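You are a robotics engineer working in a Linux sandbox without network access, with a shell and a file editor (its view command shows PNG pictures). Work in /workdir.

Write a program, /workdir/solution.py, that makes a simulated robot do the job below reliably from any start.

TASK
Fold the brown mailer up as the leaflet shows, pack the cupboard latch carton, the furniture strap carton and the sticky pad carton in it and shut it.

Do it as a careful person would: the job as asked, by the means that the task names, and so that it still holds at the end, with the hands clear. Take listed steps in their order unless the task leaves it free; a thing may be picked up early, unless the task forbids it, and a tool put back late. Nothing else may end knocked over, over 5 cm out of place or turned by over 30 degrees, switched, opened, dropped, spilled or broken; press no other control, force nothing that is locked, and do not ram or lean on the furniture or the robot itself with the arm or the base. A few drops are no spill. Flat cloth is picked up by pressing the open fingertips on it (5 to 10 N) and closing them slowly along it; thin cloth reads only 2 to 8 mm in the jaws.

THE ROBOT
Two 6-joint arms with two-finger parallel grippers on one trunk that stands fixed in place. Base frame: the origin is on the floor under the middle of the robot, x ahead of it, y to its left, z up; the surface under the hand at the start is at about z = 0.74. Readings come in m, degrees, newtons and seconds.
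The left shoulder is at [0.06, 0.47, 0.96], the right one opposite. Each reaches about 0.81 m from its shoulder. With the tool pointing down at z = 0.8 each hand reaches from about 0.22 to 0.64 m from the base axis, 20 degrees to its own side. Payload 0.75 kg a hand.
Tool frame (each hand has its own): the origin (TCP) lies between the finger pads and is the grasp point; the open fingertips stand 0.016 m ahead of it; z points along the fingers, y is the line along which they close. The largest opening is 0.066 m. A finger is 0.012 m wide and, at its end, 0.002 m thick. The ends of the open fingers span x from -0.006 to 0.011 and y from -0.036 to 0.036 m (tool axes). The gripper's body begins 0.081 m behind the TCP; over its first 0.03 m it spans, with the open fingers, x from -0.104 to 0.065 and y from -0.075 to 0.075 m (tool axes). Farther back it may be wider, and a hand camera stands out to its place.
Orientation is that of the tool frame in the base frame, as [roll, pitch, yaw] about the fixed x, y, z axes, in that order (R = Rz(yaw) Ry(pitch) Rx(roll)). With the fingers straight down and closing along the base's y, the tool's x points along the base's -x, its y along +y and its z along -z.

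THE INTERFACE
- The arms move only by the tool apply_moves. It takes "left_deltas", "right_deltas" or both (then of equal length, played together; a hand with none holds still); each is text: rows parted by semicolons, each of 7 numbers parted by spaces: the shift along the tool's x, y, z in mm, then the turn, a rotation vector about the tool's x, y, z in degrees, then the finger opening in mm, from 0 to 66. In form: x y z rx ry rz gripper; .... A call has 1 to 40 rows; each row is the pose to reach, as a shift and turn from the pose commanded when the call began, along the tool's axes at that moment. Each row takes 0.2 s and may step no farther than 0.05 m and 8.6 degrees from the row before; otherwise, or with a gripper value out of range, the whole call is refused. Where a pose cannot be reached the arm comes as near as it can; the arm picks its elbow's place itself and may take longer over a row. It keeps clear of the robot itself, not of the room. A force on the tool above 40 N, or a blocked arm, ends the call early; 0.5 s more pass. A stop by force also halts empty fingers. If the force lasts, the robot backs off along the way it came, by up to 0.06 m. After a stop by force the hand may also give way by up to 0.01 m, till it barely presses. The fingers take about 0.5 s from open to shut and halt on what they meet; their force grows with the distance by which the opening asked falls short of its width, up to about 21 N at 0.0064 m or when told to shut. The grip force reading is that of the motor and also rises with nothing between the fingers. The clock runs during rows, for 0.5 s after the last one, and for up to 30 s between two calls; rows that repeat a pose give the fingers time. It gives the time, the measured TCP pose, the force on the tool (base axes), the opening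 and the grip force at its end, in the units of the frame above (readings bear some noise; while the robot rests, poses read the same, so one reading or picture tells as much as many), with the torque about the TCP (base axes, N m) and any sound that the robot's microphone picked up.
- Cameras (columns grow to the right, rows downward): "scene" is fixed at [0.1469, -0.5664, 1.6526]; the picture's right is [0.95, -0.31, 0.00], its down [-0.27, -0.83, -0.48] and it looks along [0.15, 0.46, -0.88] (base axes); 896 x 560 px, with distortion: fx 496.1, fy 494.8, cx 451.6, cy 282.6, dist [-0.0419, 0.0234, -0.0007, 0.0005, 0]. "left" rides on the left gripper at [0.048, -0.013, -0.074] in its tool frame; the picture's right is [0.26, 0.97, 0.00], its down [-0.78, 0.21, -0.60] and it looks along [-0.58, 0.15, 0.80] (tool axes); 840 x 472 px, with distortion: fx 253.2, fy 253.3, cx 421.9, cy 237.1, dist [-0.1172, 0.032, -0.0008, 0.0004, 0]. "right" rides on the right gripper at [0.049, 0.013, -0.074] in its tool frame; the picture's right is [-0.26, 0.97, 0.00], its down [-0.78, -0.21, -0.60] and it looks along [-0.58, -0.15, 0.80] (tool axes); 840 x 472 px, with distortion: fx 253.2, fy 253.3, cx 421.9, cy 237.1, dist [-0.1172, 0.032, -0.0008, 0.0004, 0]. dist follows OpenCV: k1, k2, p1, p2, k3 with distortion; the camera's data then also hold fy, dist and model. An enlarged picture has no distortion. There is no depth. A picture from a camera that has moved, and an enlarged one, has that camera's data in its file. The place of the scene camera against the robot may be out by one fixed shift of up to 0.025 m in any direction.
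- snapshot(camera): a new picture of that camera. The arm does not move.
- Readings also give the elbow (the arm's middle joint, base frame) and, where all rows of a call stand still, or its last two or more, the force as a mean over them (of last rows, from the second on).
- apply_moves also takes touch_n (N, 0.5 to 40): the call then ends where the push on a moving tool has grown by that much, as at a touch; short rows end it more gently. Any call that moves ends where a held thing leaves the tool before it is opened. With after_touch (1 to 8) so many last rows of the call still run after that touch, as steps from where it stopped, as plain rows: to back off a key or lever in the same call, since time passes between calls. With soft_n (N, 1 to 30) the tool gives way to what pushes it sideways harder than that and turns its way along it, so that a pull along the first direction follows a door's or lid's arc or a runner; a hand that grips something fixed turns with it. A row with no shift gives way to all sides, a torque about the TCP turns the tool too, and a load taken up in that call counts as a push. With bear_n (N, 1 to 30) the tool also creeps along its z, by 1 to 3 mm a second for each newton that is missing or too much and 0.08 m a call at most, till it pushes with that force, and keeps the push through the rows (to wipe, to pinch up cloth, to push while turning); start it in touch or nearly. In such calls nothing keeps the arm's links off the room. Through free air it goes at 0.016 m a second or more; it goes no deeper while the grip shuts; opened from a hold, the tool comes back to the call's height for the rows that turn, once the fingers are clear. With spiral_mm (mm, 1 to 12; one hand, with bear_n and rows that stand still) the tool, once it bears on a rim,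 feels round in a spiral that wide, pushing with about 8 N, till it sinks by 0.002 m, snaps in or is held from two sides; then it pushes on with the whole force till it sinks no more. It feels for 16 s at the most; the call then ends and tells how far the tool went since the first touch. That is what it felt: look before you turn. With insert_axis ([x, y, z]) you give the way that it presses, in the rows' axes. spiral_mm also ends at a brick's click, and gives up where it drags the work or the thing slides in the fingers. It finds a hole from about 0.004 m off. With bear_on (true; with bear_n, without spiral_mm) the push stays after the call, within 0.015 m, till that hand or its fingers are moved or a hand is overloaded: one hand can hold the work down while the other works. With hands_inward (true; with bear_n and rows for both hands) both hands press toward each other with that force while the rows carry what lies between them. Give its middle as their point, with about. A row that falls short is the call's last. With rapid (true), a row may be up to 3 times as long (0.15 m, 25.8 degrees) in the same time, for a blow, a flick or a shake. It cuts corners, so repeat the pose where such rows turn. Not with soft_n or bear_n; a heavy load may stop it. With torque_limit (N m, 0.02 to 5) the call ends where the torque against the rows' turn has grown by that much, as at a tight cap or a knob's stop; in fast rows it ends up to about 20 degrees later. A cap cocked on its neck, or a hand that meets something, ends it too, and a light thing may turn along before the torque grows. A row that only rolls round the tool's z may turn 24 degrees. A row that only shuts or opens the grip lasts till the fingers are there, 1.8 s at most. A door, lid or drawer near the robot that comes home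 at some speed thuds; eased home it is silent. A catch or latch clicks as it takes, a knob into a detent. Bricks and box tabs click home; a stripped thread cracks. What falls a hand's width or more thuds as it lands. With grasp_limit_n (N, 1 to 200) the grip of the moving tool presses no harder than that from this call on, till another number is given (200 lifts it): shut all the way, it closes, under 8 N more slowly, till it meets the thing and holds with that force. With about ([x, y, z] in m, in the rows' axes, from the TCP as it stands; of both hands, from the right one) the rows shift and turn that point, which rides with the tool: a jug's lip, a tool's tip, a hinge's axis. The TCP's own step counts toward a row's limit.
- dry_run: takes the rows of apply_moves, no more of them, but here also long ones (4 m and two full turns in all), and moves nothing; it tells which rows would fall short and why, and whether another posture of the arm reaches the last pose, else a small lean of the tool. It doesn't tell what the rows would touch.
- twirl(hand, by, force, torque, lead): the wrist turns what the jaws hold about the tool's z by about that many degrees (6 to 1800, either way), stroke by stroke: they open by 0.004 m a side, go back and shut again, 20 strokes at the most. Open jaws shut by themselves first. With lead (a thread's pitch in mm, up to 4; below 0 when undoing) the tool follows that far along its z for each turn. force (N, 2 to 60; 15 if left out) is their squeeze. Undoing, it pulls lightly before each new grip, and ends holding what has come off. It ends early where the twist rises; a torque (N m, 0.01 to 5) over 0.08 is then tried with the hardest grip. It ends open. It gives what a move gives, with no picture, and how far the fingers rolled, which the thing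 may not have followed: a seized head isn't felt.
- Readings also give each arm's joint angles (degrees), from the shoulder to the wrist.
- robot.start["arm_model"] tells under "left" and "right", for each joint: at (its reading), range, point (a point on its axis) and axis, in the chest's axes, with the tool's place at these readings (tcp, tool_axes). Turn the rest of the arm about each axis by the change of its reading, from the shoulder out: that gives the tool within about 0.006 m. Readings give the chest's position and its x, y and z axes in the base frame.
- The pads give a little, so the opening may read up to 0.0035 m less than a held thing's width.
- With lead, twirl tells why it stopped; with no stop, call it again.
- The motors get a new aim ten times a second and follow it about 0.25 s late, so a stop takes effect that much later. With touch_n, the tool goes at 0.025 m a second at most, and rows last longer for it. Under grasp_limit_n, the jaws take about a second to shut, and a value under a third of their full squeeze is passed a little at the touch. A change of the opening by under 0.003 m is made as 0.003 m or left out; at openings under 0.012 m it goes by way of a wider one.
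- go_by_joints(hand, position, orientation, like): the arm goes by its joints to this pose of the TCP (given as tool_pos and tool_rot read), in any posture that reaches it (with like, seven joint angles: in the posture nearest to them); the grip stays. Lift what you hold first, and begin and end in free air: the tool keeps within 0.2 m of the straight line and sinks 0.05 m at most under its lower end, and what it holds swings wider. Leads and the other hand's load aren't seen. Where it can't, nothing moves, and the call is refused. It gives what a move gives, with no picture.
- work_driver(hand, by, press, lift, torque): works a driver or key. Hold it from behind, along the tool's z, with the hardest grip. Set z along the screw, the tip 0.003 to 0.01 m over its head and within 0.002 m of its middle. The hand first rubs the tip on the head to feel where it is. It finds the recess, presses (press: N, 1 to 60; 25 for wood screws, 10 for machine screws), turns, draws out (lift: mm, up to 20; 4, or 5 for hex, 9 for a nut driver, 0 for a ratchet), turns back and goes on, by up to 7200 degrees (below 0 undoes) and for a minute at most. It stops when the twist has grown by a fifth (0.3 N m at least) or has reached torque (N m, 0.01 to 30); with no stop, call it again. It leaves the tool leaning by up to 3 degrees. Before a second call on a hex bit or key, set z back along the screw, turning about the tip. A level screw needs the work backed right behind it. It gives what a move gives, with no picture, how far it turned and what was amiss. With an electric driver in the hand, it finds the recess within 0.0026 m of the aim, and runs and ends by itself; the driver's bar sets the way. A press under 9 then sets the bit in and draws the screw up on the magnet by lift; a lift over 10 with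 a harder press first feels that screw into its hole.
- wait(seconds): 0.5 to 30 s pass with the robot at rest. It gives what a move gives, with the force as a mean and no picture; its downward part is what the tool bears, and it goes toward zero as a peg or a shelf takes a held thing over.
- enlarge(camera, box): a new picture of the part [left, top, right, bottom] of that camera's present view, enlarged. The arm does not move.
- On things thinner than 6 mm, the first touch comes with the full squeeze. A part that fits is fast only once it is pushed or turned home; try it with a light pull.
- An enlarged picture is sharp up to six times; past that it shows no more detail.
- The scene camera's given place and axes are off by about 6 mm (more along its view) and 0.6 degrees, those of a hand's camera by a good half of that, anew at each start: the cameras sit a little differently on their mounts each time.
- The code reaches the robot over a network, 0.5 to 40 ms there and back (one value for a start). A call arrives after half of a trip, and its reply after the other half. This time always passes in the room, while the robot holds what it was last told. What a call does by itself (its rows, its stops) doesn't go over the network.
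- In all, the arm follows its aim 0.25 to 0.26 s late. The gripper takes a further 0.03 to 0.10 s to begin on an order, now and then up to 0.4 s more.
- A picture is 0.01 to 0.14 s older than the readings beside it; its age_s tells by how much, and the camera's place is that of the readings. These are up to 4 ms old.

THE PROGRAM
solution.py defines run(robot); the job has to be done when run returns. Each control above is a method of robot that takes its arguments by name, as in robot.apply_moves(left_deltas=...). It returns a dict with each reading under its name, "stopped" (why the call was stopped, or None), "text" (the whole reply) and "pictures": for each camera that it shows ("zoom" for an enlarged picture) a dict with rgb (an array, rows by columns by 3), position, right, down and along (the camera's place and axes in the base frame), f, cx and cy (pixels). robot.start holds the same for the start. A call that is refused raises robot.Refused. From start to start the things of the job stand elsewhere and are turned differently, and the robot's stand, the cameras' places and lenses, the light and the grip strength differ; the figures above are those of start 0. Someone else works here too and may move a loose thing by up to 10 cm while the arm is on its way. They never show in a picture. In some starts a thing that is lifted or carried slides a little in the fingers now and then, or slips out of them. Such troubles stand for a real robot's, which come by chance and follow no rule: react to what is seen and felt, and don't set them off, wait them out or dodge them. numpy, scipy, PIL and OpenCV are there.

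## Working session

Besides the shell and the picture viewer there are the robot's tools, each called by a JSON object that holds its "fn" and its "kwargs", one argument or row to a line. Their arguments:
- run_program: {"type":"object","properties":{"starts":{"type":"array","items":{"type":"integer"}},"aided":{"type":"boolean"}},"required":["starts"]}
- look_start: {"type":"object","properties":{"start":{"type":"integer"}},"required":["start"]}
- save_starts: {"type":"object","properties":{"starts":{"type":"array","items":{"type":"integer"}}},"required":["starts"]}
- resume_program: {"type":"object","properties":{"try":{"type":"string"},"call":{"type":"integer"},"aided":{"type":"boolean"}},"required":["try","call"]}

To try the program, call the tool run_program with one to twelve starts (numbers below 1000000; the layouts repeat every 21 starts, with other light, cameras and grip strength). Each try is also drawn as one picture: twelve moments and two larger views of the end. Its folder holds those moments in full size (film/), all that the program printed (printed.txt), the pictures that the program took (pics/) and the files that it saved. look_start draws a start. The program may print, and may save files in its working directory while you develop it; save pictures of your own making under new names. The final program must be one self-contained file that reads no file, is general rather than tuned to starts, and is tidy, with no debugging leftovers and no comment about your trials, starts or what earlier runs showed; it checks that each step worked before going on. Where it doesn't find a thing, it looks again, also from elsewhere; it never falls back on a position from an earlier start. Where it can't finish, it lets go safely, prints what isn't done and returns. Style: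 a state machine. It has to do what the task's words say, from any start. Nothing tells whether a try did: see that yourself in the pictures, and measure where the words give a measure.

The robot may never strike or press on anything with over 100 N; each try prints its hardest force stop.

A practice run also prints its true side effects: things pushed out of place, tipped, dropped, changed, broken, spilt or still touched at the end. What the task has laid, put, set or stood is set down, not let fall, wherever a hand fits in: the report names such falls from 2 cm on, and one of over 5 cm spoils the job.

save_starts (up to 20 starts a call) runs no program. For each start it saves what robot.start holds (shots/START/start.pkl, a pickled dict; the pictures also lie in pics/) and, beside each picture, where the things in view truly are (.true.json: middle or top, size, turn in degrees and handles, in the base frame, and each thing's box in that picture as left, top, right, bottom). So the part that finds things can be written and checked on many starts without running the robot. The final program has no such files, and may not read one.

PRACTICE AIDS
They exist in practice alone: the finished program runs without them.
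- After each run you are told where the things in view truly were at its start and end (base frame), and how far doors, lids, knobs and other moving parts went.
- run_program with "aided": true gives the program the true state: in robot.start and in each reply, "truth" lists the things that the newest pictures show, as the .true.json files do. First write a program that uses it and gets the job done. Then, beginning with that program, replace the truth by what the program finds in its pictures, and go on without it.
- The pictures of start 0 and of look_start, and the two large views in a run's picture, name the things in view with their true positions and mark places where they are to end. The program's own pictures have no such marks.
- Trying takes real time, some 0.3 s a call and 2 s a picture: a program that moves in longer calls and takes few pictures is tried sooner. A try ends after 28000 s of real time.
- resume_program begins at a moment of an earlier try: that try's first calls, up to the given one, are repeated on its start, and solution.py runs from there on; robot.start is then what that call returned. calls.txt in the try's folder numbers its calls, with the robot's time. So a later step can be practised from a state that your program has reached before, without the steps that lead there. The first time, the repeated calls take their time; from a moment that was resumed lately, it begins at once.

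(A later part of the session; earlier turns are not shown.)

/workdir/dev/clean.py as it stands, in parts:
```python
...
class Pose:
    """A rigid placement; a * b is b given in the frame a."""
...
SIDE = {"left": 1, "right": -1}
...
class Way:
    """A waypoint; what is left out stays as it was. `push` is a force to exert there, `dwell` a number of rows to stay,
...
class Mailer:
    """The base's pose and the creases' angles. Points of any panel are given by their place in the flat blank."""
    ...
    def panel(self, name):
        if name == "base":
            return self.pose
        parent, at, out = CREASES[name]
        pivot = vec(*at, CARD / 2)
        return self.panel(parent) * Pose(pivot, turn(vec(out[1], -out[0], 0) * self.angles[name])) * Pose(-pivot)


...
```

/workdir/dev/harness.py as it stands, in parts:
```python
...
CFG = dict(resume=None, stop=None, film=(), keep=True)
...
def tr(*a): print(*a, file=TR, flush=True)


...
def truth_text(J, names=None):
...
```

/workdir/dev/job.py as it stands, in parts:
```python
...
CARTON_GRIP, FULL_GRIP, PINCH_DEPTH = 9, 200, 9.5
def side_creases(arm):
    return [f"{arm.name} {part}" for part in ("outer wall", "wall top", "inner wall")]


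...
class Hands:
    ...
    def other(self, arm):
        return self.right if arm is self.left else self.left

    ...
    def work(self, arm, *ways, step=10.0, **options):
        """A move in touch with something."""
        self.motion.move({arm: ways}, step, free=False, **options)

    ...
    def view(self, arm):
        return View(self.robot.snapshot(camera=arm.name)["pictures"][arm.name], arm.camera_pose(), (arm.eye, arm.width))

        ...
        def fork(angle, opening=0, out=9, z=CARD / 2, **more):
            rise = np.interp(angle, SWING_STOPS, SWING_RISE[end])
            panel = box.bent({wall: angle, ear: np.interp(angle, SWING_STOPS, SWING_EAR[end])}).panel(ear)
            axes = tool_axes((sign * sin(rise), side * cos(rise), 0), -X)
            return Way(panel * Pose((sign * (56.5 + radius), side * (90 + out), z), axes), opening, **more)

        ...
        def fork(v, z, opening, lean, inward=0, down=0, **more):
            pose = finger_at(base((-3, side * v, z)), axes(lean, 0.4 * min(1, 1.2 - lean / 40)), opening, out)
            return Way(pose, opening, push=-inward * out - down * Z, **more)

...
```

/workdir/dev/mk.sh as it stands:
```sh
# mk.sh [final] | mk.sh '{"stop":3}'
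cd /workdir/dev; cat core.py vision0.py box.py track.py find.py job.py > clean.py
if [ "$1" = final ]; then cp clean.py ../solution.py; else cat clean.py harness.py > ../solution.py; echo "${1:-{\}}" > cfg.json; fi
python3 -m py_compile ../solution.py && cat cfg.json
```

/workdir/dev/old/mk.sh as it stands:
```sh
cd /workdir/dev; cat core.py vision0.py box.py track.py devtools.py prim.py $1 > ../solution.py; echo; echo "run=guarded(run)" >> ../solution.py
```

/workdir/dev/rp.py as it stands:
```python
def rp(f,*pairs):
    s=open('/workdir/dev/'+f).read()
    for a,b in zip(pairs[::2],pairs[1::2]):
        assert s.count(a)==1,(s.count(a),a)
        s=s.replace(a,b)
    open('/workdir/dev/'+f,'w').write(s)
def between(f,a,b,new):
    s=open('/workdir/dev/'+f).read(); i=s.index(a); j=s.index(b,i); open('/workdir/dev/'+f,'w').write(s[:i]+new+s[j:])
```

```bash
cd /workdir/runs/061_start5; grep -v "measure_arms\|travel\|recover\|lift_edge:1\|lift_off\|hold_base:[57]\|roll_side:\(19\|2[0-3]\|36\|38\|40\)" trace.txt | cut -c1-175 | head -130
```

```text
== fold the right side  ck07_273.pkl t0 real0
  hold_ears:4<side:3             #274 l tip [ -1.7  87.2 125.1] err [-1.7 -0.8 -2.9] F [-3  3  0] w65.8
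 LOOK hold_ears:5<side:3 p2 [391.5  -3.2] -1.5 446/510 444/510 | dB 3.5 -2.2 -0.5 z0 t0 fw=71(71) bw=66(66) lfe=89(91) lbe=91(92) (1s)
  press_ears:10<hold_ears:8      #277 l tip [42.3 90.5 78.8] err [ 0.4  1.1 -1.2] F [0 0 2] w0.0
  press_ears:12<hold_ears:8      #282 l tip [38.9 87.5 70.2] err [-3.  -1.9  0.2] F [-2  3  9] w0.0
      [f3] dB 3.5 -2.2 -0.5 z0 t0
  press_ears:15<hold_ears:8      #285 l tip [26.5 92.  69.4] err [10.9  2.6 11.1] F [ 6 -2  9] w0.0
      [f4] dB 3.5 -1.2 -0.5 z2 t1 bw=66(75)
  hold_ears:9<side:3             #287 l tip [27.1 91.8 98.7] err [ 0.6 -0.1 -0.7] F [ 0 -1 -3] w0.0
      [f5] dB 3.5 -1.2 -0.5 z0 t0 bw=66(74)
  hold_ears:10<side:3            #289 l tip [ -1.   88.2 128.1] err [-0.  -0.7  0.1] F [ 5 -4 -2] w66.0
 LOOK hold_ears:11<side:3 p7 [391.8  -3.6] -1.1 450/510 450/510 | dB 3.8 -1.6 -0.1 z0 t0 fw=71(71) bw=73(74) lfe=89(91) lbe=90(91) (1s)
  press_ears:10<hold_ears:8      #292 l tip [-36.6  90.9  78. ] err [ 0.1  0.4 -0.8] F [0 0 3] w0.0
  press_ears:12<hold_ears:8      #294 l tip [-35.5  91.6  68.6] err [ 1.3  1.1 -0.2] F [-1  3  7] w0.0
      [f8] dB 3.8 -1.6 -0.1 z1 t0
  press_ears:15<hold_ears:8      #296 l tip [-13.5  93.2  57.7] err [ 2.   2.7 -0.7] F [-2  3  3] w0.0
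      [f9] dB 3.8 -1.6 -0.1 z0 t0 fw=71(92)
  hold_ears:9<side:3             #298 l tip [-12.5  93.9  87.8] err [1.  0.7 0.1] F [ 0  0 -2] w0.0
      [f10] dB 3.8 -1.6 -0.1 z0 t0 fw=71(78)
  hold_ears:10<side:3            #300 l tip [  0.4  88.8 129.1] err [ 1.1 -0.5  1.1] F [ 0 -1 -3] w65.8
 LOOK hold_ears:11<side:3 p12 [391.7  -3.6] -1.1 453/507 452/507 | dB 3.7 -1.6 -0.1 z0 t0 fw=77(78) bw=73(74) lfe=89(87) lbe=90(91) (1s)
  press_ears:10<hold_ears:12     #303 l tip [ 0.7 91.3 77.9] err [-1.7  0.9  1.1] F [ 0 -1  2] w60.9
  press_ears:12<hold_ears:12     #307 l tip [ 2.  87.9 67.7] err [-0.4 -2.5  0.8] F [ 1 -2 16] w59.8
      [f13] dB 3.7 -1.6 -0.1 z0 t0
  press_ears:15<hold_ears:12     #309 l tip [ 1.1 88.4 60.7] err [ 1.  -2.   2.4] F [ 1  1 17] w31.9
      [f14] dB 3.7 -1.6 -0.1 z0 t0 fw=77(89) bw=73(87) lid=3(-7)
  hold_ears:13<side:3            #311 l tip [ 1.3 88.4 60.2] err [ 1.2 -2.   1.9] F [ 2 -2 27] w30.7
      [f15] dB 3.7 -1.6 -0.1 z0 t0 fw=77(90) bw=73(87) lid=3(-8)
 LOOK hold_ears:15<side:3 p17 [391.9  -2.8] -1.1 307/424 306/423 | dB 3.9 -0.8 -0.1 z0 t0 fw=89(90) bw=86(87) lid=3(-8) lfe=88(88) lbe=94(95) (1s)
  hold_ears:20<side:3            #315 l tip [ 1.  88.9 58.5] err [ 1.1 -0.7  1.6] F [ 0 -1 27] w26.0
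      [f18] dB 3.9 -0.8 -0.1 z0 t0 lid=3(-11) llw=0(-8)
  lift_edge:2<raise_side:11      #317 r tip [  -3.9 -217.4   50.1] err [-0.9 -0.6  0.1] F [-4 -2  2] w51.6
 LOOK lift_edge:3<raise_side:11 p20 [391.7  -2.5] -1.0 130/174 117/172 | dB 3.7 -0.5 -0.0 z0 t0 llw=0(-8) (0s)
 LOOK lift_edge:20<raise_side:11 p21 [391.3  -2.3] -1.0 156/221 156/221 | dB 3.3 -1.3 0.0 z1 t0 lid=3(-11) llw=0(-8) rwt=9(2) riw=6(16) (0s)
  raise_side:13<side:7           #332 r tip [  -1.9 -233.2   25.1] err [ 1.1 -1.   1.1] F [0 1 2] w40.2
  raise_side:15<side:7           #335 r tip [  -2.6 -141.6  122.4] err [ 0.4 -0.7  1. ] F [-2 -2 -3] w40.4
  raise_side:16<side:7           #336 r tip [  -2.8 -249.6  106.1] err [0.2 0.4 1.1] F [0 1 1] w40.2
 LOOK raise_side:18<side:7 p22 [391.7  -1.6] -1.1 217/332 216/332 | dB 3.7 -0.6 -0.1 z1 t0 lid=3(-11) llw=0(-8) rwt=10(3) riw=8(17) (0s)
  roll_side:25<side:8            #340 r tip [ -1.5 -98.8  74.1] err [ 1.5 -2.  -1.3] F [-3 -5  2] w24.1
  roll_side:26<side:8            #341 r tip [ -0.3 -85.7  76. ] err [2.7 1.  3.1] F [ -6 -13   7] w24.8
  roll_side:27<side:8            #342 r tip [ -0.6 -86.7  53. ] err [ 2.4  0.1 -0.9] F [ 2 -2 16] w25.2
  roll_side:29<side:8            #343 r tip [ -5.3 -76.2  21.1] err [-2.3 -0.1 -1.7] F [-1 -1  3] w40.8
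  roll_side:30<side:8            #344 r tip [ -5.3 -88.2  21. ] err [-2.3  1.8 -0. ] F [ 6  9 -1] w8.9
  roll_side:31<side:8            #345 r tip [ -6.2 -89.2  20.4] err [-3.2  0.8 -0.6] F [-3 -6  4] w8.7
  roll_side:33<side:8            #346 r tip [ -6.  -90.2  19.9] err [-3.  -0.2 -1.1] F [ -7 -10  16] w10.9
    TEXT heard: click, click
  roll_side:35<side:8            #347 r tip [ -7.9 -89.1   6.5] err [-4.9  0.9 -7.5] F [ 6  8 11] w9.2
  roll_side:39<side:8            #350 r tip [ -3.4 -78.7  69.3] err [-0.4  0.3  1.3] F [-3 -2 25] w0.0
 LOOK side:20 p24 [393.9   1.9] -5.0 416/639 416/639 | dB 1.9 -0.1 -0.0 z0 t0 (0s)
== fold the left side  ck08_356.pkl t567 real138
 LOOK hold_base:6<side:5 p26 [395.2   0.9] -4.9 294/512 301/511 | dB 3.2 -1.1 0.1 z0 t0 (0s)
  hold_base:8<side:5             #361 r tip [-16.8 -40.7   3.2] err [ 0.2 -0.7  0.4] F [-3 -5 29] w0.0
  lift_edge:2<raise_side:11      #362 l tip [ -2.2 215.7  49.2] err [ 0.8 -1.1 -0.8] F [-4  3  1] w49.6
 LOOK lift_edge:3<raise_side:11 p28 [397.1   2.2] -4.8 91/122 87/122 | dB 4.1 -0.8 0.2 z0 t0 (0s)
 LOOK lift_edge:20<raise_side:11 p29 [397.1   2. ] -4.9 142/221 142/221 | dB 4.1 -1.0 0.1 z0 t0 lwt=8(-1) liw=8(18) (0s)
  raise_side:13<side:7           #380 l tip [ -3.7 233.1  26.1] err [-0.7  0.9  1.6] F [1 0 2] w39.8
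  raise_side:15<side:7           #382 l tip [ -2.2 141.9 119.7] err [ 0.8  1.3 -1.8] F [-1  1 -4] w39.8
  raise_side:16<side:7           #383 l tip [ -1.9 249.  105.7] err [ 1.1 -1.   0.7] F [0 0 2] w39.8
 LOOK raise_side:18<side:7 p30 [396.9   4.1] -5.0 169/318 162/330 159/332 158/327 | dB 3.9 1.1 -0.0 z0 t0 lwt=8(0) liw=9(19) (1s)
  roll_side:25<side:8            #387 l tip [-1.7 98.5 74.4] err [ 1.3  1.7 -1.1] F [-3  3  2] w23.8
  roll_side:26<side:8            #388 l tip [-1.5 83.3 77.4] err [ 1.5 -3.5  4.5] F [-6  9  4] w24.1
  roll_side:27<side:8            #389 l tip [-5.1 84.  52.5] err [-2.1 -2.8 -1.4] F [-2  4 17] w26.0
  roll_side:29<side:8            #390 l tip [-5.6 72.6 23.2] err [-2.6 -3.5  0.4] F [-1  2  2] w40.9
  roll_side:30<side:8            #391 l tip [-4.5 86.9 20.4] err [-1.5 -3.1 -0.6] F [ 5 -7 -1] w8.9
  roll_side:31<side:8            #392 l tip [-6.  88.3 20. ] err [-3.  -1.7 -1. ] F [-5  5  5] w8.7
  roll_side:35<side:8            #393 l tip [-8.8 88.4  6.7] err [-5.8 -1.6 -7.3] F [ 6 -7 10] w9.0
  roll_side:39<side:8            #396 l tip [-2.1 77.6 73. ] err [ 0.9 -1.4  5. ] F [-7  3 29] w0.0
 LOOK side:13 p32 [396.4   2.4] -5.0 330/551 350/576 315/567 327/640 330/548 318/553 319/574 326/640 | dB 3.4 -1.6 -1.0 z0 t0 low=79(51) lwt=51(33) liw=57(72) (3s)
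!!  the left wall top stands at 51 degrees
      [f33] dB 3.4 -1.6 -1.0 z0 t0 low=79(51) lwt=51(33) liw=57(72)
== fold the left side  ck08_409.pkl t667 real245
 LOOK hold_base:6<side:5 p35 [395.8   2.2] -4.7 233/387 236/387 | dB 2.8 -1.8 -0.7 z0 t0 lwt=51(33) (0s)
  hold_base:8<side:5             #414 r tip [-15.8 -42.2   3.4] err [ 1.2 -2.2  0.6] F [-4 -5 27] w0.0
  roll_side:26<side:8            #417 l tip [-7.2 83.8 71.6] err [-4.2 -3.  -1.4] F [-2  6 -5] w24.8
  roll_side:27<side:8            #418 l tip [-8.6 84.  50.7] err [-5.6 -2.8 -3.2] F [-6  6 19] w26.2
  roll_side:29<side:8            #419 l tip [-5.9 75.5 22.5] err [-2.9 -0.6 -0.3] F [-2  1  3] w42.8
  roll_side:30<side:8            #420 l tip [-4.5 88.5 19.6] err [-1.5 -1.5 -1.4] F [ 7 -9 -1] w8.9
  roll_side:31<side:8            #421 l tip [-6.9 89.7 19.4] err [-3.9 -0.3 -1.6] F [-5  6  3] w8.5
  roll_side:35<side:8            #422 l tip [-8.8 89.6  5.8] err [-5.8 -0.4 -8.2] F [ 3 -4 10] w9.2
  roll_side:39<side:8            #425 l tip [-4.5 77.6 73. ] err [-1.5 -1.4  5. ] F [-8  4 29] w0.0
 LOOK side:13 p37 [394.4   1.9] -3.5 326/526 349/568 339/578 325/641 331/525 341/512 341/582 327/641 | dB 3.4 -0.1 0.5 z0 t0 low=56(51) lwt=50(35) liw=56(72) (3s)
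!!  the left outer wall stands at 56 degrees
      [f38] dB 3.4 -0.1 0.5 z0 t0 lwt=50(35) liw=56(72)
== fold the left side  ck08_438.pkl t736 real314
 LOOK hold_base:6<side:5 p40 [393.9   0.8] -3.7 208/364 208/364 | dB 2.9 -1.2 0.3 z0 t0 lwt=50(35) liw=56(72) (0s)
  hold_base:8<side:5             #443 r tip [-14.7 -41.5   3.4] err [ 2.3 -1.5  0.6] F [-2 -5 30] w0.0
  roll_side:26<side:8            #446 l tip [-4.8 84.5 72.2] err [-1.8 -2.3 -0.8] F [-4  8 -4] w25.0
  roll_side:27<side:8            #447 l tip [-6.  85.3 50.3] err [-3.  -1.5 -3.7] F [-3  3 16] w26.2
  roll_side:29<side:8            #448 l tip [-5.8 77.  20.2] err [-2.8  0.9 -2.6] F [-1  3  3] w42.8
  roll_side:30<side:8            #449 l tip [-3.9 89.1 18.1] err [-0.9 -0.9 -2.9] F [  7 -10  -1] w8.7
  roll_side:31<side:8            #450 l tip [-6.1 90.4 18.1] err [-3.1  0.4 -2.9] F [-4  4  2] w8.5
  roll_side:35<side:8            #451 l tip [-9.5 90.4  5. ] err [-6.5  0.4 -9. ] F [ 2 -4  9] w8.9
  roll_side:39<side:8            #454 l tip [-2.7 77.3 72.7] err [ 0.3 -1.7  4.7] F [-4  3 31] w0.0
 LOOK side:13 p42 [394.5  -1.3] -2.7 325/487 373/591 326/565 308/632 358/526 299/478 326/566 311/632 | dB 4.5 -1.3 0.3 z0 t0 low=82(51) lwt=83(38) liw=81(72) (3s)
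 LOOK side:20 p44 [393.8  -2. ] -2.2 263/470 259/470 | dB 3.8 -2.0 0.8 z0 t0 low=90(51) lwt=93(38) liw=87(72) (0s)
== fold the tuck flap  ck09_462.pkl t793 real382
  hold_side:5<tuck:1             #463 r tip [-42.4 -91.8 106.4] err [-0.1 -1.8 -3.6] F [-2 -4 -1] w66.0
 LOOK hold_side:6<tuck:1 p46 [394.4  -1.7] -2.1 208/379 206/400 203/380 197/380 | dB 4.4 -1.7 0.9 z0 t0 lwt=93(38) liw=87(72) (1s)
  hold_side:7<tuck:1             #466 r tip [-22.5 -89.8  51.7] err [-0.5  0.2 -0.3] F [-3 -5  1] w40.0
  hold_side:8<tuck:1             #467 r tip [-21.5 -87.9  51.3] err [ 0.5  2.1 -0.7] F [-1 -2  0] w8.5
  hold_side:10<tuck:1            #468 r tip [-79.4 -89.4  51.3] err [-1.3  1.8 -0.7] F [ 3  6 -3] w8.5
  hold_side:12<tuck:1            #469 r tip [-23.2 -89.3  51.3] err [-1.2  0.7 -0.7] F [4 5 6] w8.5
 LOOK tuck:2 p48 [332.4  -0.6] -0.6 197/309 192/296 | dB 3.4 -1.6 -0.6 z1 t0 lid=-6(-1) lwt=93(38) (0s)
  fold_tuck:11<tuck:3            #472 l tip [ 71.7  62.2 222.1] err [-0.2  0.2 -1.2] F [-4  3  0] w38.9
  fold_tuck:12<tuck:3            #473 l tip [ 72.4  61.7 222.4] err [ 0.5 -0.3 -1. ] F [-3  1  1] w1.9
  fold_tuck:14<tuck:3            #474 l tip [ 89.5  61.  154.9] err [ 1.7 -1.   2.1] F [ 1  1 12] w1.9
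  fold_tuck:16<tuck:3            #475 l tip [157.1  62.2 125.9] err [2.8 0.2 3.2] F [-2  2  4] w1.9
  fold_tuck:18<tuck:3            #476 l tip [ 96.  165.8 225.9] err [1.8 0.3 0.8] F [ 5 -2 -3] w39.9
!!  row 6 steps farther than a row can; nothing moved
      [f49] dB 5.4 -0.6 -0.6 z1 t0
== fold the tuck flap  ck09_484.pkl t840 real431
  hold_side:5<tuck:1             #485 r tip [-43.3 -91.5 108.9] err [-1.  -1.5 -1.1] F [-2 -4  0] w65.5
 LOOK hold_side:6<tuck:1 p51 [329.3  -5.4] -0.4 227/378 241/383 | dB 2.3 -4.4 -0.4 z0 t0 lwt=93(38) liw=87(72) (0s)
  hold_side:7<tuck:1             #488 r tip [-20.5 -88.   53.4] err [1.5 2.  1.4] F [-2 -2  2] w39.6
  hold_side:8<tuck:1             #489 r tip [-20.4 -88.   52.5] err [1.6 2.  0.5] F [-2 -3  3] w8.5
  hold_side:10<tuck:1            #490 r tip [-15.9 -83.   52.5] err [-0.2  1.7  0.5] F [-4 -6  4] w8.5
  hold_side:12<tuck:1            #491 r tip [-22.1 -87.9  52.4] err [-0.1  2.1  0.4] F [-2 -4 17] w8.5
 LOOK tuck:2 p53 [335.8   1.9] -0.0 169/308 180/297 | dB 4.8 -0.1 -0.0 z0 t0 lid=-43(-40) lwt=93(38) liw=87(71) (1s)
  fold_tuck:11<tuck:3            #494 l tip [112.2  61.3 189.7] err [-1.5 -0.7 -0.4] F [-4  3  0] w39.9
  fold_tuck:12<tuck:3            #495 l tip [114.2  61.5 189.2] err [ 0.5 -0.5 -0.9] F [-5  3  1] w1.9
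  fold_tuck:14<tuck:3            #496 l tip [ 88.8  62.2 150.5] err [ 0.7  0.2 -2.2] F [2 0 9] w1.9
  fold_tuck:16<tuck:3            #497 l tip [157.6  62.5 126. ] err [3.3 0.5 3.4] F [-4  2  4] w1.9
  fold_tuck:18<tuck:3            #498 l tip [ 94.5 168.5 225.9] err [0.3 3.  0.9] F [ 3 -2 -3] w39.9
!!  row 6 steps farther than a row can; nothing moved
      [f54] dB 4.8 -1.1 -0.0 z0 t0
== fold the tuck flap  ck09_506.pkl t881 real479
  hold_side:5<tuck:1             #507 r tip [-41.6 -90.  111.9] err [0.7 0.  1.9] F [-1 -4  1] w63.6
 LOOK hold_side:6<tuck:1 p56 [333.5  -1.8] -0.3 251/375 252/375 | dB 1.5 -4.8 -0.3 z0 t0 lwt=93(38) liw=87(71) (0s)
  hold_side:7<tuck:1             #510 r tip [-21.6 -88.6  51.4] err [ 0.4  1.4 -0.6] F [-2 -4  2] w39.6
  hold_side:8<tuck:1             #511 r tip [-20.9 -87.6  50.7] err [ 1.1  2.4 -1.3] F [-2 -2  1] w8.5
```

```bash
cd /workdir/dev; python3 show.py 061_start5 41n 42n 41 42; grep -n -i "tab\|fork(94\|click" prim.py | head -20
```

```text
29:    box.pose = on_table(t['centre'][0] * 1000 - 3.7, t['centre'][1] * 1000 + 3.3, t['yaw'] + 90.8)
76:    if not globals().get('FAKE'): r[0] = L.pose.p[2] - TABLE - 1.4 - 9 * sin(S['beta'][3]) * 0
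91:        a = 180 - np.degrees(np.arcsin((R.pose.p[2] - TABLE - 2.8) / 60))
153:    go('in', fork(94.8, 64, 24, 48, 7, dwell=1), step=4)
154:    go('top', fork(94.8, 56, 24, 48, 6, 8), fork(94.8, 45, 24, 48, 4, 14, dwell=1), step=3)
157:    go('shut', fork(95.5, 21, 28, 5), fork(94.5, 21, 14, 5), fork(90, 21, 0, 5, dwell=3), step=3)
162:    go('click', fork(79, 71, 0, 48, 0, 3), fork(79, 68, 0, 48, 0, 18, dwell=1), step=3)
```

View /workdir/v/a.png

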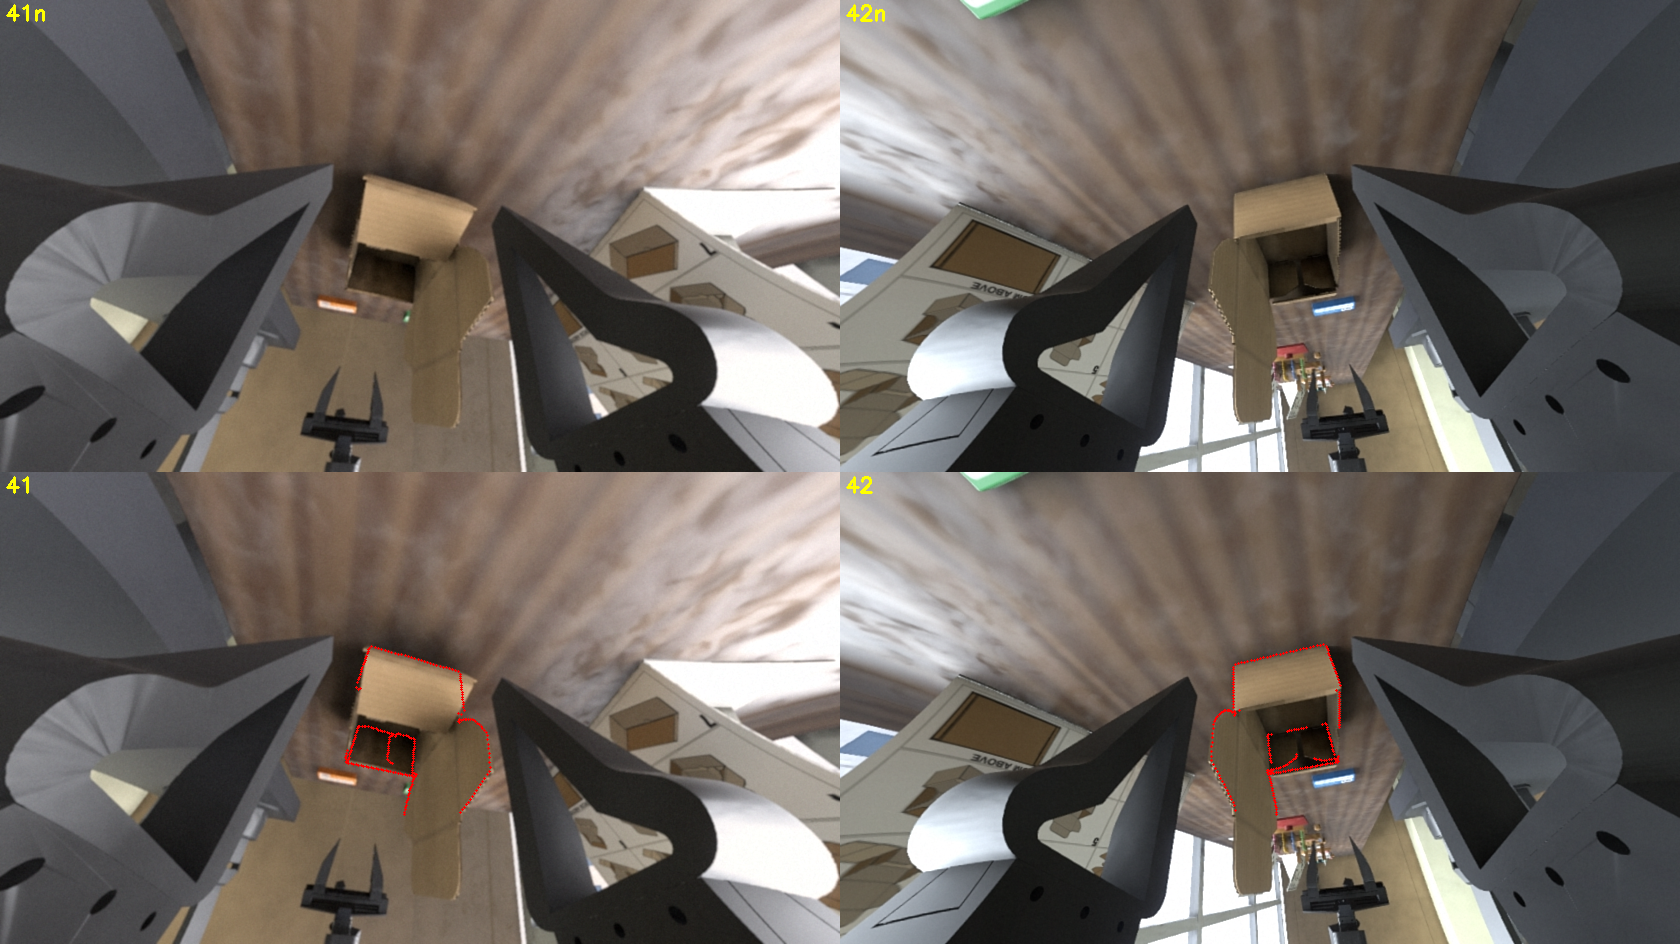

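```bash
cd /workdir/dev; cat > e.py <<'EOF'
from rp import *
rp('harness.py',"""    tr('      [f%d]' % NP[0], truth_text(J))
""","""    extra = ''
    if CFG.get('watch'):
        s = J.to_do[0].split()[-2]; A = J.motion.arms.get(s)
        if A:
            O = J.other(A); J.view(O); T = J.robot.truth; names = side_creases(A)
            b = Mailer(Pose(), {k: T[k]['now'] for k in names})
            extra = ' SIDE %s fresh%d hinge %s edge %s ears %.0f %.0f walls %.0f %.0f' % (np.array([T[k]['now'] for k in names]), sum(k in J.robot.fresh for k in names), b.panel(names[2])((0, 169.1 * A.side, 1.4))[1:], b.panel(names[2])((0, 234.8 * A.side, 1.4))[1:], *[T[k]['now'] for k in (s + ' front ear', s + ' back ear', 'front wall', 'back wall')])
    tr('      [f%d]' % NP[0], extra or truth_text(J))
""")
rp('job.py',"""        self.work(arm, fork(95.5, 21, 28, 5), fork(94.5, 21, 14, 5), fork(90, 21, 0, 5, dwell=3), step=3)
""","""        self.work(arm, fork(95.5, 21, 28, 5), step=3)
        self.work(arm, fork(95, 21, 20, 5), step=3)
        self.work(arm, fork(94.5, 21, 15, 5), step=3)
        self.work(arm, fork(94.5, 21, 12, 5), step=3)
        self.work(arm, fork(90, 21, 0, 5, dwell=8), step=3, grasp_limit_n=5)
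        self.work(arm, fork(90, 21, 0, 5, dwell=3), step=3, grasp_limit_n=200)
""")
EOF
cp job.py job_061.py; python3 e.py; sh mk.sh '{"resume":"061_start5/ck08_356","stop":9,"tries":1,"film":["roll_side"],"watch":1}'
```

```text
{"resume":"061_start5/ck08_356","stop":9,"tries":1,"film":["roll_side"],"watch":1}
```

{"fn": "resume_program", "kwargs": {
  "try": "061_start5",
  "call": 356,
  "aided": true
}}

```text
start 5: the program ran to its end; ended at 615 s after 34 calls; force stops 0; side effects: mailer is still touched; mailer left inner is still touched; picture: runs/062_start5/film.png
truly, at the start (base frame, m): brown mailer middle [0.313, 0.041, 0.741], turned -128.0 degrees; cupboard latch carton middle [0.341, 0.345, 0.748], turned -118.0 degrees; brown mailer inside top [0.316, 0.039, 0.743], turned -128.0 degrees; furniture strap carton middle [0.295, -0.305, 0.748], turned 155.0 degrees; sticky pad carton middle [0.515, -0.247, 0.748], turned -71.0 degrees; brown mailer right lid wing middle [0.388, -0.155, 0.741], turned to 0.0 degrees (shut 90.0, open 0.0); brown mailer tuck flap middle [0.522, -0.123, 0.741], turned to -0.0 degrees (shut 90.0, open 0.0); brown mailer lid middle [0.455, -0.07, 0.741], turned to -0.0 degrees (shut 90.0, open 0.0); brown mailer right back ear middle [0.312, -0.105, 0.741], turned to 0.0 degrees (shut 90.0, open 0.0); brown mailer front wall middle [0.242, 0.097, 0.741], turned to 0.0 degrees (shut 90.0, open 0.0); brown mailer back wall middle [0.385, -0.015, 0.741], turned to -0.0 degrees (shut 90.0, open 0.0); brown mailer left front ear middle [0.314, 0.187, 0.741], turned to -0.0 degrees (shut 90.0, open 0.0); brown mailer right front ear middle [0.171, 0.006, 0.741], turned to -0.0 degrees (shut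 90.0, open 0.0); brown mailer left outer wall middle [0.392, 0.142, 0.741], turned to -0.0 degrees (shut 90.0, open 0.0); brown mailer right outer wall middle [0.234, -0.059, 0.741], turned to -0.0 degrees (shut 90.0, open 0.0); brown mailer right wall top middle [0.21, -0.089, 0.741], turned to 0.0 degrees (shut 90.0, open 0.0)
truly, at the end (base frame, m): brown mailer middle [0.393, 0.003, 0.741], turned -95.0 degrees; cupboard latch carton middle [0.343, 0.347, 0.748], turned 180.0 degrees; brown mailer inside top [0.397, 0.002, 0.743], turned -95.0 degrees; furniture strap carton middle [0.297, -0.343, 0.748], turned -179.0 degrees; sticky pad carton middle [0.509, -0.34, 0.748], turned 0.0 degrees; brown mailer left inner wall middle [0.407, 0.169, 0.818], turned to 8.7 degrees (shut 90.0, open 0.0); brown mailer left wall top middle [0.405, 0.154, 0.784], turned to 23.9 degrees (shut 90.0, open 0.0); brown mailer right inner wall middle [0.385, -0.084, 0.776], turned to 85.9 degrees (shut 90.0, open 0.0); brown mailer right front ear middle [0.354, -0.085, 0.774], turned to 89.5 degrees (shut 90.0, open 0.0); brown mailer right outer wall middle [0.385, -0.091, 0.776], turned to 89.6 degrees (shut 90.0, open 0.0); brown mailer front wall middle [0.337, 0.007, 0.776], turned to 90.9 degrees (shut 90.0, open 0.0); brown mailer right back ear middle [0.417, -0.09, 0.776], turned to 89.6 degrees (shut 90.0, open 0.0); brown mailer right wall top middle [0.385, -0.087, 0.81], turned to 93.5 degrees (shut 90.0, open 0.0); brown mailer left outer wall middle [0.403, 0.124, 0.761], turned to 34.6 degrees (shut 90.0, open 0.0); brown mailer back wall middle [0.45, -0.002, 0.776], turned to 87.9 degrees (shut 90.0, open 0.0); brown mailer left front ear middle [0.37,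 0.096, 0.774], turned to 87.5 degrees (shut 90.0, open 0.0)
truly, parts that move: brown mailer right lid wing turns from 90 (shut) to 0 (open) degrees: 0 at the start, 0 to 0 on the way, 0 at the end; brown mailer tuck flap turns from 90 (shut) to 0 (open) degrees: -0 at the start, -0 to 0.1 on the way, 0.1 at the end; brown mailer lid turns from 90 (shut) to 0 (open) degrees: -0 at the start, -11 to 0.3 on the way, -1.3 at the end; brown mailer right back ear turns from 90 (shut) to 0 (open) degrees: 0 at the start, 0 to 92.7 on the way, 89.6 at the end; brown mailer front wall turns from 90 (shut) to 0 (open) degrees: 0 at the start, 0 to 92.4 on the way, 90.9 at the end; brown mailer back wall turns from 90 (shut) to 0 (open) degrees: -0 at the start, -0 to 89.8 on the way, 87.9 at the end; brown mailer left front ear turns from 90 (shut) to 0 (open) degrees: -0 at the start, -0 to 90.6 on the way, 87.5 at the end; brown mailer right front ear turns from 90 (shut) to 0 (open) degrees: -0 at the start, -0 to 92.3 on the way, 89.5 at the end
FAILED KeyError('left back ear') [('run', 1639), ('step', 1940), ('step', 1647), ('side', 1733), ('roll_side', 1385), ('work', 1018), ('move', 1878), ('film', 1866)]
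```

```bash
cd /workdir/runs/062_start5; grep  "roll_side\|SIDE\|TEXT" trace.txt | cut -c1-175 | sed 's/<side:[0-9]* *//'
```

```text
  roll_side:22#386 l tip [ -3.1 254.9  73.4] err [-0.1  1.5 -1.2] F [0 0 2] w0.0
  roll_side:23#387 l tip [ -1.8 162.3  62.7] err [1.2 2.3 0.7] F [ 0  2 -3] w0.0
    self.roll_side(arm, first)
  File "solution.py", line 1385, in roll_side
    extra = ' SIDE %s fresh%d hinge %s edge %s ears %.0f %.0f walls %.0f %.0f' % (np.array([T[k]['now'] for k in names]), sum(k in J.robot.fresh for k in names), b.panel(names
```

```bash
cd /workdir/dev; sed -i "s/\*\[T\[k\]\['now'\] for k in (s + /*[T.get(k, {'now': 0})['now'] for k in (s + /" harness.py; sh mk.sh '{"resume":"061_start5/ck08_356","stop":9,"tries":1,"film":["roll_side"],"watch":1}'
```

```text
{"resume":"061_start5/ck08_356","stop":9,"tries":1,"film":["roll_side"],"watch":1}
```

{"fn": "resume_program", "kwargs": {
  "try": "061_start5",
  "call": 356,
  "aided": true
}}

```text
start 5: the program ran to its end; ended at 658 s after 78 calls; force stops 0; side effects: none; picture: runs/063_start5/film.png
truly, at the start (base frame, m): brown mailer middle [0.313, 0.041, 0.741], turned -128.0 degrees; cupboard latch carton middle [0.341, 0.345, 0.748], turned -118.0 degrees; brown mailer inside top [0.316, 0.039, 0.743], turned -128.0 degrees; furniture strap carton middle [0.295, -0.305, 0.748], turned 155.0 degrees; sticky pad carton middle [0.515, -0.247, 0.748], turned -71.0 degrees; brown mailer right lid wing middle [0.388, -0.155, 0.741], turned to 0.0 degrees (shut 90.0, open 0.0); brown mailer tuck flap middle [0.522, -0.123, 0.741], turned to -0.0 degrees (shut 90.0, open 0.0); brown mailer lid middle [0.455, -0.07, 0.741], turned to -0.0 degrees (shut 90.0,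 open 0.0); brown mailer right back ear middle [0.312, -0.105, 0.741], turned to 0.0 degrees (shut 90.0, open 0.0); brown mailer front wall middle [0.242, 0.097, 0.741], turned to 0.0 degrees (shut 90.0, open 0.0); brown mailer back wall middle [0.385, -0.015, 0.741], turned to -0.0 degrees (shut 90.0, open 0.0); brown mailer left front ear middle [0.314, 0.187, 0.741], turned to -0.0 degrees (shut 90.0, open 0.0); brown mailer right front ear middle [0.171, 0.006, 0.741], turned to -0.0 degrees (shut 90.0, open 0.0); brown mailer left outer wall middle [0.392, 0.142, 0.741], turned to -0.0 degrees (shut 90.0, open 0.0); brown mailer right outer wall middle [0.234, -0.059, 0.741], turned to -0.0 degrees (shut 90.0, open 0.0); brown mailer right wall top middle [0.21, -0.089, 0.741], turned to 0.0 degrees (shut 90.0, open 0.0)
truly, at the end (base frame, m): brown mailer middle [0.392, 0.001, 0.741], turned -95.0 degrees; cupboard latch carton middle [0.343, 0.347, 0.748], turned 180.0 degrees; furniture strap carton middle [0.297, -0.343, 0.748], turned -179.0 degrees; sticky pad carton middle [0.509, -0.34, 0.748], turned 0.0 degrees; brown mailer right lid wing middle [0.442, -0.111, 0.865], turned to 0.0 degrees (shut 90.0, open 0.0); brown mailer left lid wing middle [0.46, 0.103, 0.865], turned to -1.4 degrees (shut 90.0, open 0.0); brown mailer right wall top middle [0.385, -0.089, 0.81], turned to 93.5 degrees (shut 90.0, open 0.0); brown mailer left wall top middle [0.399, 0.091, 0.81], turned to 93.7 degrees (shut 90.0, open 0.0); brown mailer right outer wall middle [0.384, -0.092, 0.776], turned to 89.6 degrees (shut 90.0, open 0.0); brown mailer left outer wall middle [0.4, 0.094, 0.776], turned to 89.6 degrees (shut 90.0, open 0.0); brown mailer left front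 ear middle [0.369, 0.093, 0.774], turned to 89.5 degrees (shut 90.0, open 0.0); brown mailer right back ear middle [0.416, -0.091, 0.775], turned to 89.5 degrees (shut 90.0, open 0.0); brown mailer right inner wall middle [0.385, -0.085, 0.776], turned to 85.9 degrees (shut 90.0, open 0.0); brown mailer right front ear middle [0.354, -0.086, 0.774], turned to 89.5 degrees (shut 90.0, open 0.0); brown mailer left inner wall middle [0.399, 0.087, 0.776], turned to 85.7 degrees (shut 90.0, open 0.0); brown mailer left back ear middle [0.431, 0.088, 0.775], turned to 89.5 degrees (shut 90.0, open 0.0)
truly, parts that move: brown mailer right lid wing turns from 90 (shut) to 0 (open) degrees: 0 at the start, 0 to 0 on the way, 0 at the end; brown mailer tuck flap turns from 90 (shut) to 0 (open) degrees: -0 at the start, -0 to 0.1 on the way, 0.1 at the end; brown mailer lid turns from 90 (shut) to 0 (open) degrees: -0 at the start, -1.3 to -0 on the way, -0.8 at the end; brown mailer right back ear turns from 90 (shut) to 0 (open) degrees: 0 at the start, 0 to 89.6 on the way, 89.5 at the end; brown mailer front wall turns from 90 (shut) to 0 (open) degrees: 0 at the start, 0 to 90.9 on the way, 90.6 at the end; brown mailer back wall turns from 90 (shut) to 0 (open) degrees: -0 at the start, -0 to 89.2 on the way, 89.2 at the end; brown mailer left front ear turns from 90 (shut) to 0 (open) degrees: -0 at the start, -0 to 92.3 on the way, 89.5 at the end; brown mailer right front ear turns from 90 (shut) to 0 (open) degrees: -0 at the start, -0 to 89.5 on the way, 89.5 at the end
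stopped before fold the tuck flap
```

```bash
cd /workdir/runs/063_start5; grep  "roll_side\|SIDE\|TEXT" trace.txt | cut -c1-175 | sed 's/<side:[0-9]* *//'
```

```text
  roll_side:22#382 l tip [ -3.9 254.7  74.5] err [-0.9  2.  -0.8] F [0 0 1] w0.0
  roll_side:23#383 l tip [ -1.3 162.5  63.1] err [1.7 2.5 1.1] F [ 0  2 -4] w0.0
      [f8]  SIDE [34.7  9.6 25.4] fresh3 hinge [154.9  45.4] edge [177.7 107. ] ears 88 92 walls 91 88
  roll_side:25#387 l tip [-2.  98.4 75.2] err [ 1.   1.6 -0.3] F [-4  3  2] w23.8
      [f10]  SIDE [89.2  7.1 20.2] fresh3 hinge [93.6 77.1] edge [ 64.3 135.8] ears 90 92 walls 91 88
  roll_side:26#390 l tip [-1.7 84.2 77.9] err [ 1.3 -2.5  5. ] F [-5 10  4] w24.3
      [f12]  SIDE [90.4 19.1 34.4] fresh3 hinge [90.6 76.7] edge [ 37.6 115.4] ears 92 92 walls 91 88
  roll_side:27#393 l tip [-3.9 84.4 52.2] err [-0.9 -2.4 -1.7] F [ 0  2 16] w25.6
      [f14]  SIDE [89.9 99.1 34.9] fresh3 hinge [86.8 69.2] edge [39.5 23.7] ears 91 92 walls 91 88
  roll_side:29#396 l tip [-5.6 73.5 25.1] err [-2.6 -2.6  2.3] F [-2  2  5] w41.1
      [f16]  SIDE [88.9 97.9 47.6] fresh3 hinge [88.  69.5] edge [49.7 16.1] ears 90 90 walls 91 88
  roll_side:30#399 l tip [-3.9 80.8 22.3] err [-0.9 -0.8  0.1] F [ 5 -6 -3] w25.3
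      [f18]  SIDE [89.2 97.9 63.9] fresh3 hinge [87.6 69.5] edge [66.2  7.3] ears 90 90 walls 91 88
  roll_side:31#402 l tip [-3.9 82.1 22.8] err [-0.9 -3.   1. ] F [ 5 -7  0] w22.1
      [f20]  SIDE [89.1 90.1 74.5] fresh3 hinge [87.7 70.4] edge [69.2  7.3] ears 90 90 walls 91 88
  roll_side:32#405 l tip [-3.7 85.  23.5] err [-0.7 -2.1  1.9] F [ 5 -7  0] w16.6
      [f22]  SIDE [89.3 76.8 93.8] fresh3 hinge [87.6 71.9] edge [76.1  7.2] ears 90 90 walls 91 88
  roll_side:33#408 l tip [-3.9 85.8 23.8] err [-0.9 -2.7  2.3] F [ 4 -6 -1] w13.9
      [f24]  SIDE [ 89.5  72.1 101.7] fresh3 hinge [87.5 72.4] edge [79.9  7.2] ears 90 90 walls 91 88
  roll_side:34#411 l tip [-3.9 86.1 23.8] err [-0.9 -3.9  2.8] F [ 6 -7  0] w13.9
      [f26]  SIDE [ 89.5  71.6 102.5] fresh3 hinge [87.6 72.5] edge [80.2  7.2] ears 90 90 walls 91 88
  roll_side:35#414 l tip [-3.9 88.4 23.5] err [-0.9 -1.6  2.5] F [ 3 -4  0] w8.9
      [f28]  SIDE [ 89.9  71.9 108.2] fresh3 hinge [87.1 72.4] edge [87.1  6.7] ears 90 90 walls 91 88
    TEXT heard: click, click
  roll_side:36#417 l tip [-4.4 88.9 23. ] err [-1.4 -1.1  2. ] F [-4  6  4] w8.7
      [f30]  SIDE [ 90.3  80.2 100.1] fresh3 hinge [86.3 71.4] edge [87.   5.7] ears 90 90 walls 91 88
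  roll_side:41#420 l tip [-5.7 85.8 88.1] err [-2.7 -0.2 -1.9] F [ 0  0 -4] w35.7
      [f32]  SIDE [89.7 80.4 98.9] fresh3 hinge [87.1 71.5] edge [85.9  5.8] ears 90 90 walls 91 88
  roll_side:43#423 l tip [-3.6 78.  82.4] err [-0.6 -1.   0.4] F [-4  3  1] w0.0
  roll_side:44#424 l tip [-3.5 78.2 68.8] err [-0.5 -0.8  0.8] F [-1  1 27] w0.0
      [f34]  SIDE [90.  94.5 85.8] fresh3 hinge [86.6 69.8] edge [87.   4.1] ears 90 90 walls 91 88
  roll_side:45#427 l tip [ -2.9 149.8 120.6] err [ 0.1 -0.2  0.6] F [ 5 -1 -4] w0.0
      [f36]  SIDE [89.6 93.7 85.7] fresh3 hinge [87.1 69.9] edge [85.9  4.2] ears 90 90 walls 91 89
```

```bash
cd /workdir/dev; cat > e.py <<'EOF'
from rp import *
between('job.py',"        self.work(arm, fork(95.5, 45, 36, 25)","        self.work(arm, Way(arm.pose, push=(0, 0, 0)), fork(99, 20","""        self.work(arm, fork(95.5, 45, 36, 25), fork(97, 32, 42, 5), fork(97, 26, 42, 5), step=6)
        self.work(arm, fork(95.5, 26, 28, 5), fork(95, 25, 20, 5), fork(94.5, 24, 15, 5, dwell=1), step=1.5)
        self.work(arm, fork(90, 24, 0, 5, step=3), fork(90, 15, 0, 5, 0, 4, dwell=2), step=1, grasp_limit_n=TAB_GRIP)
        for lean in (-5, -10)[:1 + first]:
            if self.motion.clicks < clicks + 2:
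                self.work(arm, fork(90, 15, 0, lean, 0, 8, dwell=1), step=3, grasp_limit_n=FULL_GRIP)
""")
rp('job.py',"CARTON_GRIP, FULL_GRIP, PINCH_DEPTH = 9, 200, 9.5","TAB_GRIP, CARTON_GRIP, FULL_GRIP, PINCH_DEPTH = 6, 9, 200, 9.5")
EOF
python3 e.py; sh mk.sh '{"resume":"061_start5/ck08_356","stop":9,"tries":1,"film":["roll_side:2","roll_side:3","roll_side:4"],"watch":1}'
```

```text
{"resume":"061_start5/ck08_356","stop":9,"tries":1,"film":["roll_side:2","roll_side:3","roll_side:4"],"watch":1}
```

{"fn": "resume_program", "kwargs": {
  "try": "061_start5",
  "call": 356,
  "aided": true
}}

```text
start 5: the program ran to its end; ended at 659 s after 68 calls; force stops 0; side effects: none; picture: runs/064_start5/film.png
truly, at the start (base frame, m): brown mailer middle [0.313, 0.041, 0.741], turned -128.0 degrees; cupboard latch carton middle [0.341, 0.345, 0.748], turned -118.0 degrees; brown mailer inside top [0.316, 0.039, 0.743], turned -128.0 degrees; furniture strap carton middle [0.295, -0.305, 0.748], turned 155.0 degrees; sticky pad carton middle [0.515, -0.247, 0.748], turned -71.0 degrees; brown mailer right lid wing middle [0.388, -0.155, 0.741], turned to 0.0 degrees (shut 90.0, open 0.0); brown mailer tuck flap middle [0.522, -0.123, 0.741], turned to -0.0 degrees (shut 90.0, open 0.0); brown mailer lid middle [0.455, -0.07, 0.741], turned to -0.0 degrees (shut 90.0, open 0.0); brown mailer right back ear middle [0.312, -0.105, 0.741], turned to 0.0 degrees (shut 90.0, open 0.0); brown mailer front wall middle [0.242, 0.097, 0.741], turned to 0.0 degrees (shut 90.0, open 0.0); brown mailer back wall middle [0.385, -0.015, 0.741], turned to -0.0 degrees (shut 90.0, open 0.0); brown mailer left front ear middle [0.314, 0.187, 0.741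], turned to -0.0 degrees (shut 90.0, open 0.0); brown mailer right front ear middle [0.171, 0.006, 0.741], turned to -0.0 degrees (shut 90.0, open 0.0); brown mailer left outer wall middle [0.392, 0.142, 0.741], turned to -0.0 degrees (shut 90.0, open 0.0); brown mailer right outer wall middle [0.234, -0.059, 0.741], turned to -0.0 degrees (shut 90.0, open 0.0); brown mailer right wall top middle [0.21, -0.089, 0.741], turned to 0.0 degrees (shut 90.0, open 0.0)
truly, at the end (base frame, m): brown mailer middle [0.393, 0.002, 0.741], turned -95.0 degrees; cupboard latch carton middle [0.343, 0.347, 0.748], turned 180.0 degrees; furniture strap carton middle [0.297, -0.343, 0.748], turned -179.0 degrees; sticky pad carton middle [0.509, -0.34, 0.748], turned 0.0 degrees; brown mailer right lid wing middle [0.443, -0.11, 0.865], turned to 0.0 degrees (shut 90.0, open 0.0); brown mailer left lid wing middle [0.461, 0.104, 0.865], turned to -1.4 degrees (shut 90.0, open 0.0); brown mailer right wall top middle [0.385, -0.088, 0.81], turned to 93.5 degrees (shut 90.0, open 0.0); brown mailer left wall top middle [0.4, 0.092, 0.81], turned to 93.8 degrees (shut 90.0, open 0.0); brown mailer right outer wall middle [0.385, -0.091, 0.776], turned to 89.6 degrees (shut 90.0, open 0.0); brown mailer left outer wall middle [0.401, 0.095, 0.776], turned to 89.6 degrees (shut 90.0, open 0.0); brown mailer left front ear middle [0.37, 0.094, 0.774], turned to 89.5 degrees (shut 90.0, open 0.0); brown mailer right back ear middle [0.417, -0.09, 0.775], turned to 89.5 degrees (shut 90.0, open 0.0); brown mailer right inner wall middle [0.386, -0.084, 0.776], turned to 85.9 degrees (shut 90.0, open 0.0); brown mailer left inner wall middle [0.4, 0.088, 0.776], turned to 85.6 degrees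 (shut 90.0, open 0.0); brown mailer right front ear middle [0.355, -0.085, 0.774], turned to 89.5 degrees (shut 90.0, open 0.0); brown mailer left back ear middle [0.432, 0.089, 0.775], turned to 89.5 degrees (shut 90.0, open 0.0)
truly, parts that move: brown mailer right lid wing turns from 90 (shut) to 0 (open) degrees: 0 at the start, 0 to 0 on the way, 0 at the end; brown mailer tuck flap turns from 90 (shut) to 0 (open) degrees: -0 at the start, -0 to 0.1 on the way, 0.1 at the end; brown mailer lid turns from 90 (shut) to 0 (open) degrees: -0 at the start, -1.3 to -0 on the way, -1 at the end; brown mailer right back ear turns from 90 (shut) to 0 (open) degrees: 0 at the start, 0 to 89.6 on the way, 89.5 at the end; brown mailer front wall turns from 90 (shut) to 0 (open) degrees: 0 at the start, 0 to 90.9 on the way, 90.6 at the end; brown mailer back wall turns from 90 (shut) to 0 (open) degrees: -0 at the start, -0 to 89.2 on the way, 89.2 at the end; brown mailer left front ear turns from 90 (shut) to 0 (open) degrees: -0 at the start, -0 to 92.3 on the way, 89.5 at the end; brown mailer right front ear turns from 90 (shut) to 0 (open) degrees: -0 at the start, -0 to 89.5 on the way, 89.5 at the end
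stopped before fold the tuck flap
```

```bash
cd /workdir/runs/064_start5; grep  "roll_side\|SIDE\|TEXT" trace.txt | cut -c1-175 | sed 's/<side:[0-9]* *//' | tail -n +6
```

```text
  roll_side:26#392 l tip [-2.  84.  76.8] err [ 1.  -2.8  3.9] F [-5 11  5] w24.1
      [f12]  SIDE [90.4 35.4 14.8] fresh3 hinge [88.9 75.8] edge [ 38.2 117.5] ears 92 92 walls 91 88
  roll_side:27#395 l tip [-5.1 83.4 52.2] err [-2.1 -3.3 -1.7] F [-1  4 18] w25.6
      [f14]  SIDE [90.4 99.9 33. ] fresh3 hinge [86.2 69.1] edge [38.4 24. ] ears 92 92 walls 91 88
  roll_side:29#398 l tip [-4.5 72.6 28.3] err [-1.5 -3.5  0.4] F [-3  3  4] w42.9
      [f16]  SIDE [90.3 98.8 42.8] fresh3 hinge [86.3 69.2] edge [45.8 17.5] ears 90 92 walls 91 88
  roll_side:30#401 l tip [-3.8 84.  26.6] err [-0.8 -3.   1.9] F [ 4 -6  0] w18.0
      [f18]  SIDE [89.1 81.8 86.3] fresh3 hinge [87.8 71.4] edge [73.2  7.3] ears 90 89 walls 91 88
  roll_side:31#404 l tip [-3.9 83.9 21.4] err [-0.9 -6.1  6.4] F [ 0 -2 12] w19.3
      [f20]  SIDE [89.1 81.3 87.1] fresh3 hinge [87.8 71.4] edge [73.6  7.3] ears 90 89 walls 91 88
    TEXT heard: click, click
  roll_side:34#407 l tip [-3.5 88.9 18.7] err [-0.5 -1.1  3.7] F [-7  8 19] w8.9
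      [f22]  SIDE [ 90.3  79.9 100.4] fresh3 hinge [86.3 71.5] edge [87.   5.8] ears 90 90 walls 91 88
  roll_side:35#410 l tip [-5.7 85.2 87.7] err [-2.7 -0.8 -2.3] F [ 0  0 -4] w35.7
      [f24]  SIDE [89.7 80.1 99.2] fresh3 hinge [87.1 71.5] edge [85.9  5.8] ears 90 90 walls 91 88
  roll_side:37#413 l tip [-4.  78.2 82.5] err [-1.  -0.8  0.5] F [-4  1  1] w0.0
  roll_side:38#414 l tip [-4.5 78.1 68.9] err [-1.5 -0.9  0.9] F [-2 -1 25] w0.0
      [f26]  SIDE [89.7 94.9 85.5] fresh3 hinge [87.  69.8] edge [87.1  4.1] ears 90 90 walls 91 88
  roll_side:39#417 l tip [ -2.  150.1 119.2] err [ 1.   0.1 -0.8] F [ 5 -2 -3] w0.0
      [f28]  SIDE [89.6 94.8 85.5] fresh3 hinge [87.1 69.8] edge [87.   4.1] ears 90 90 walls 91 89
```

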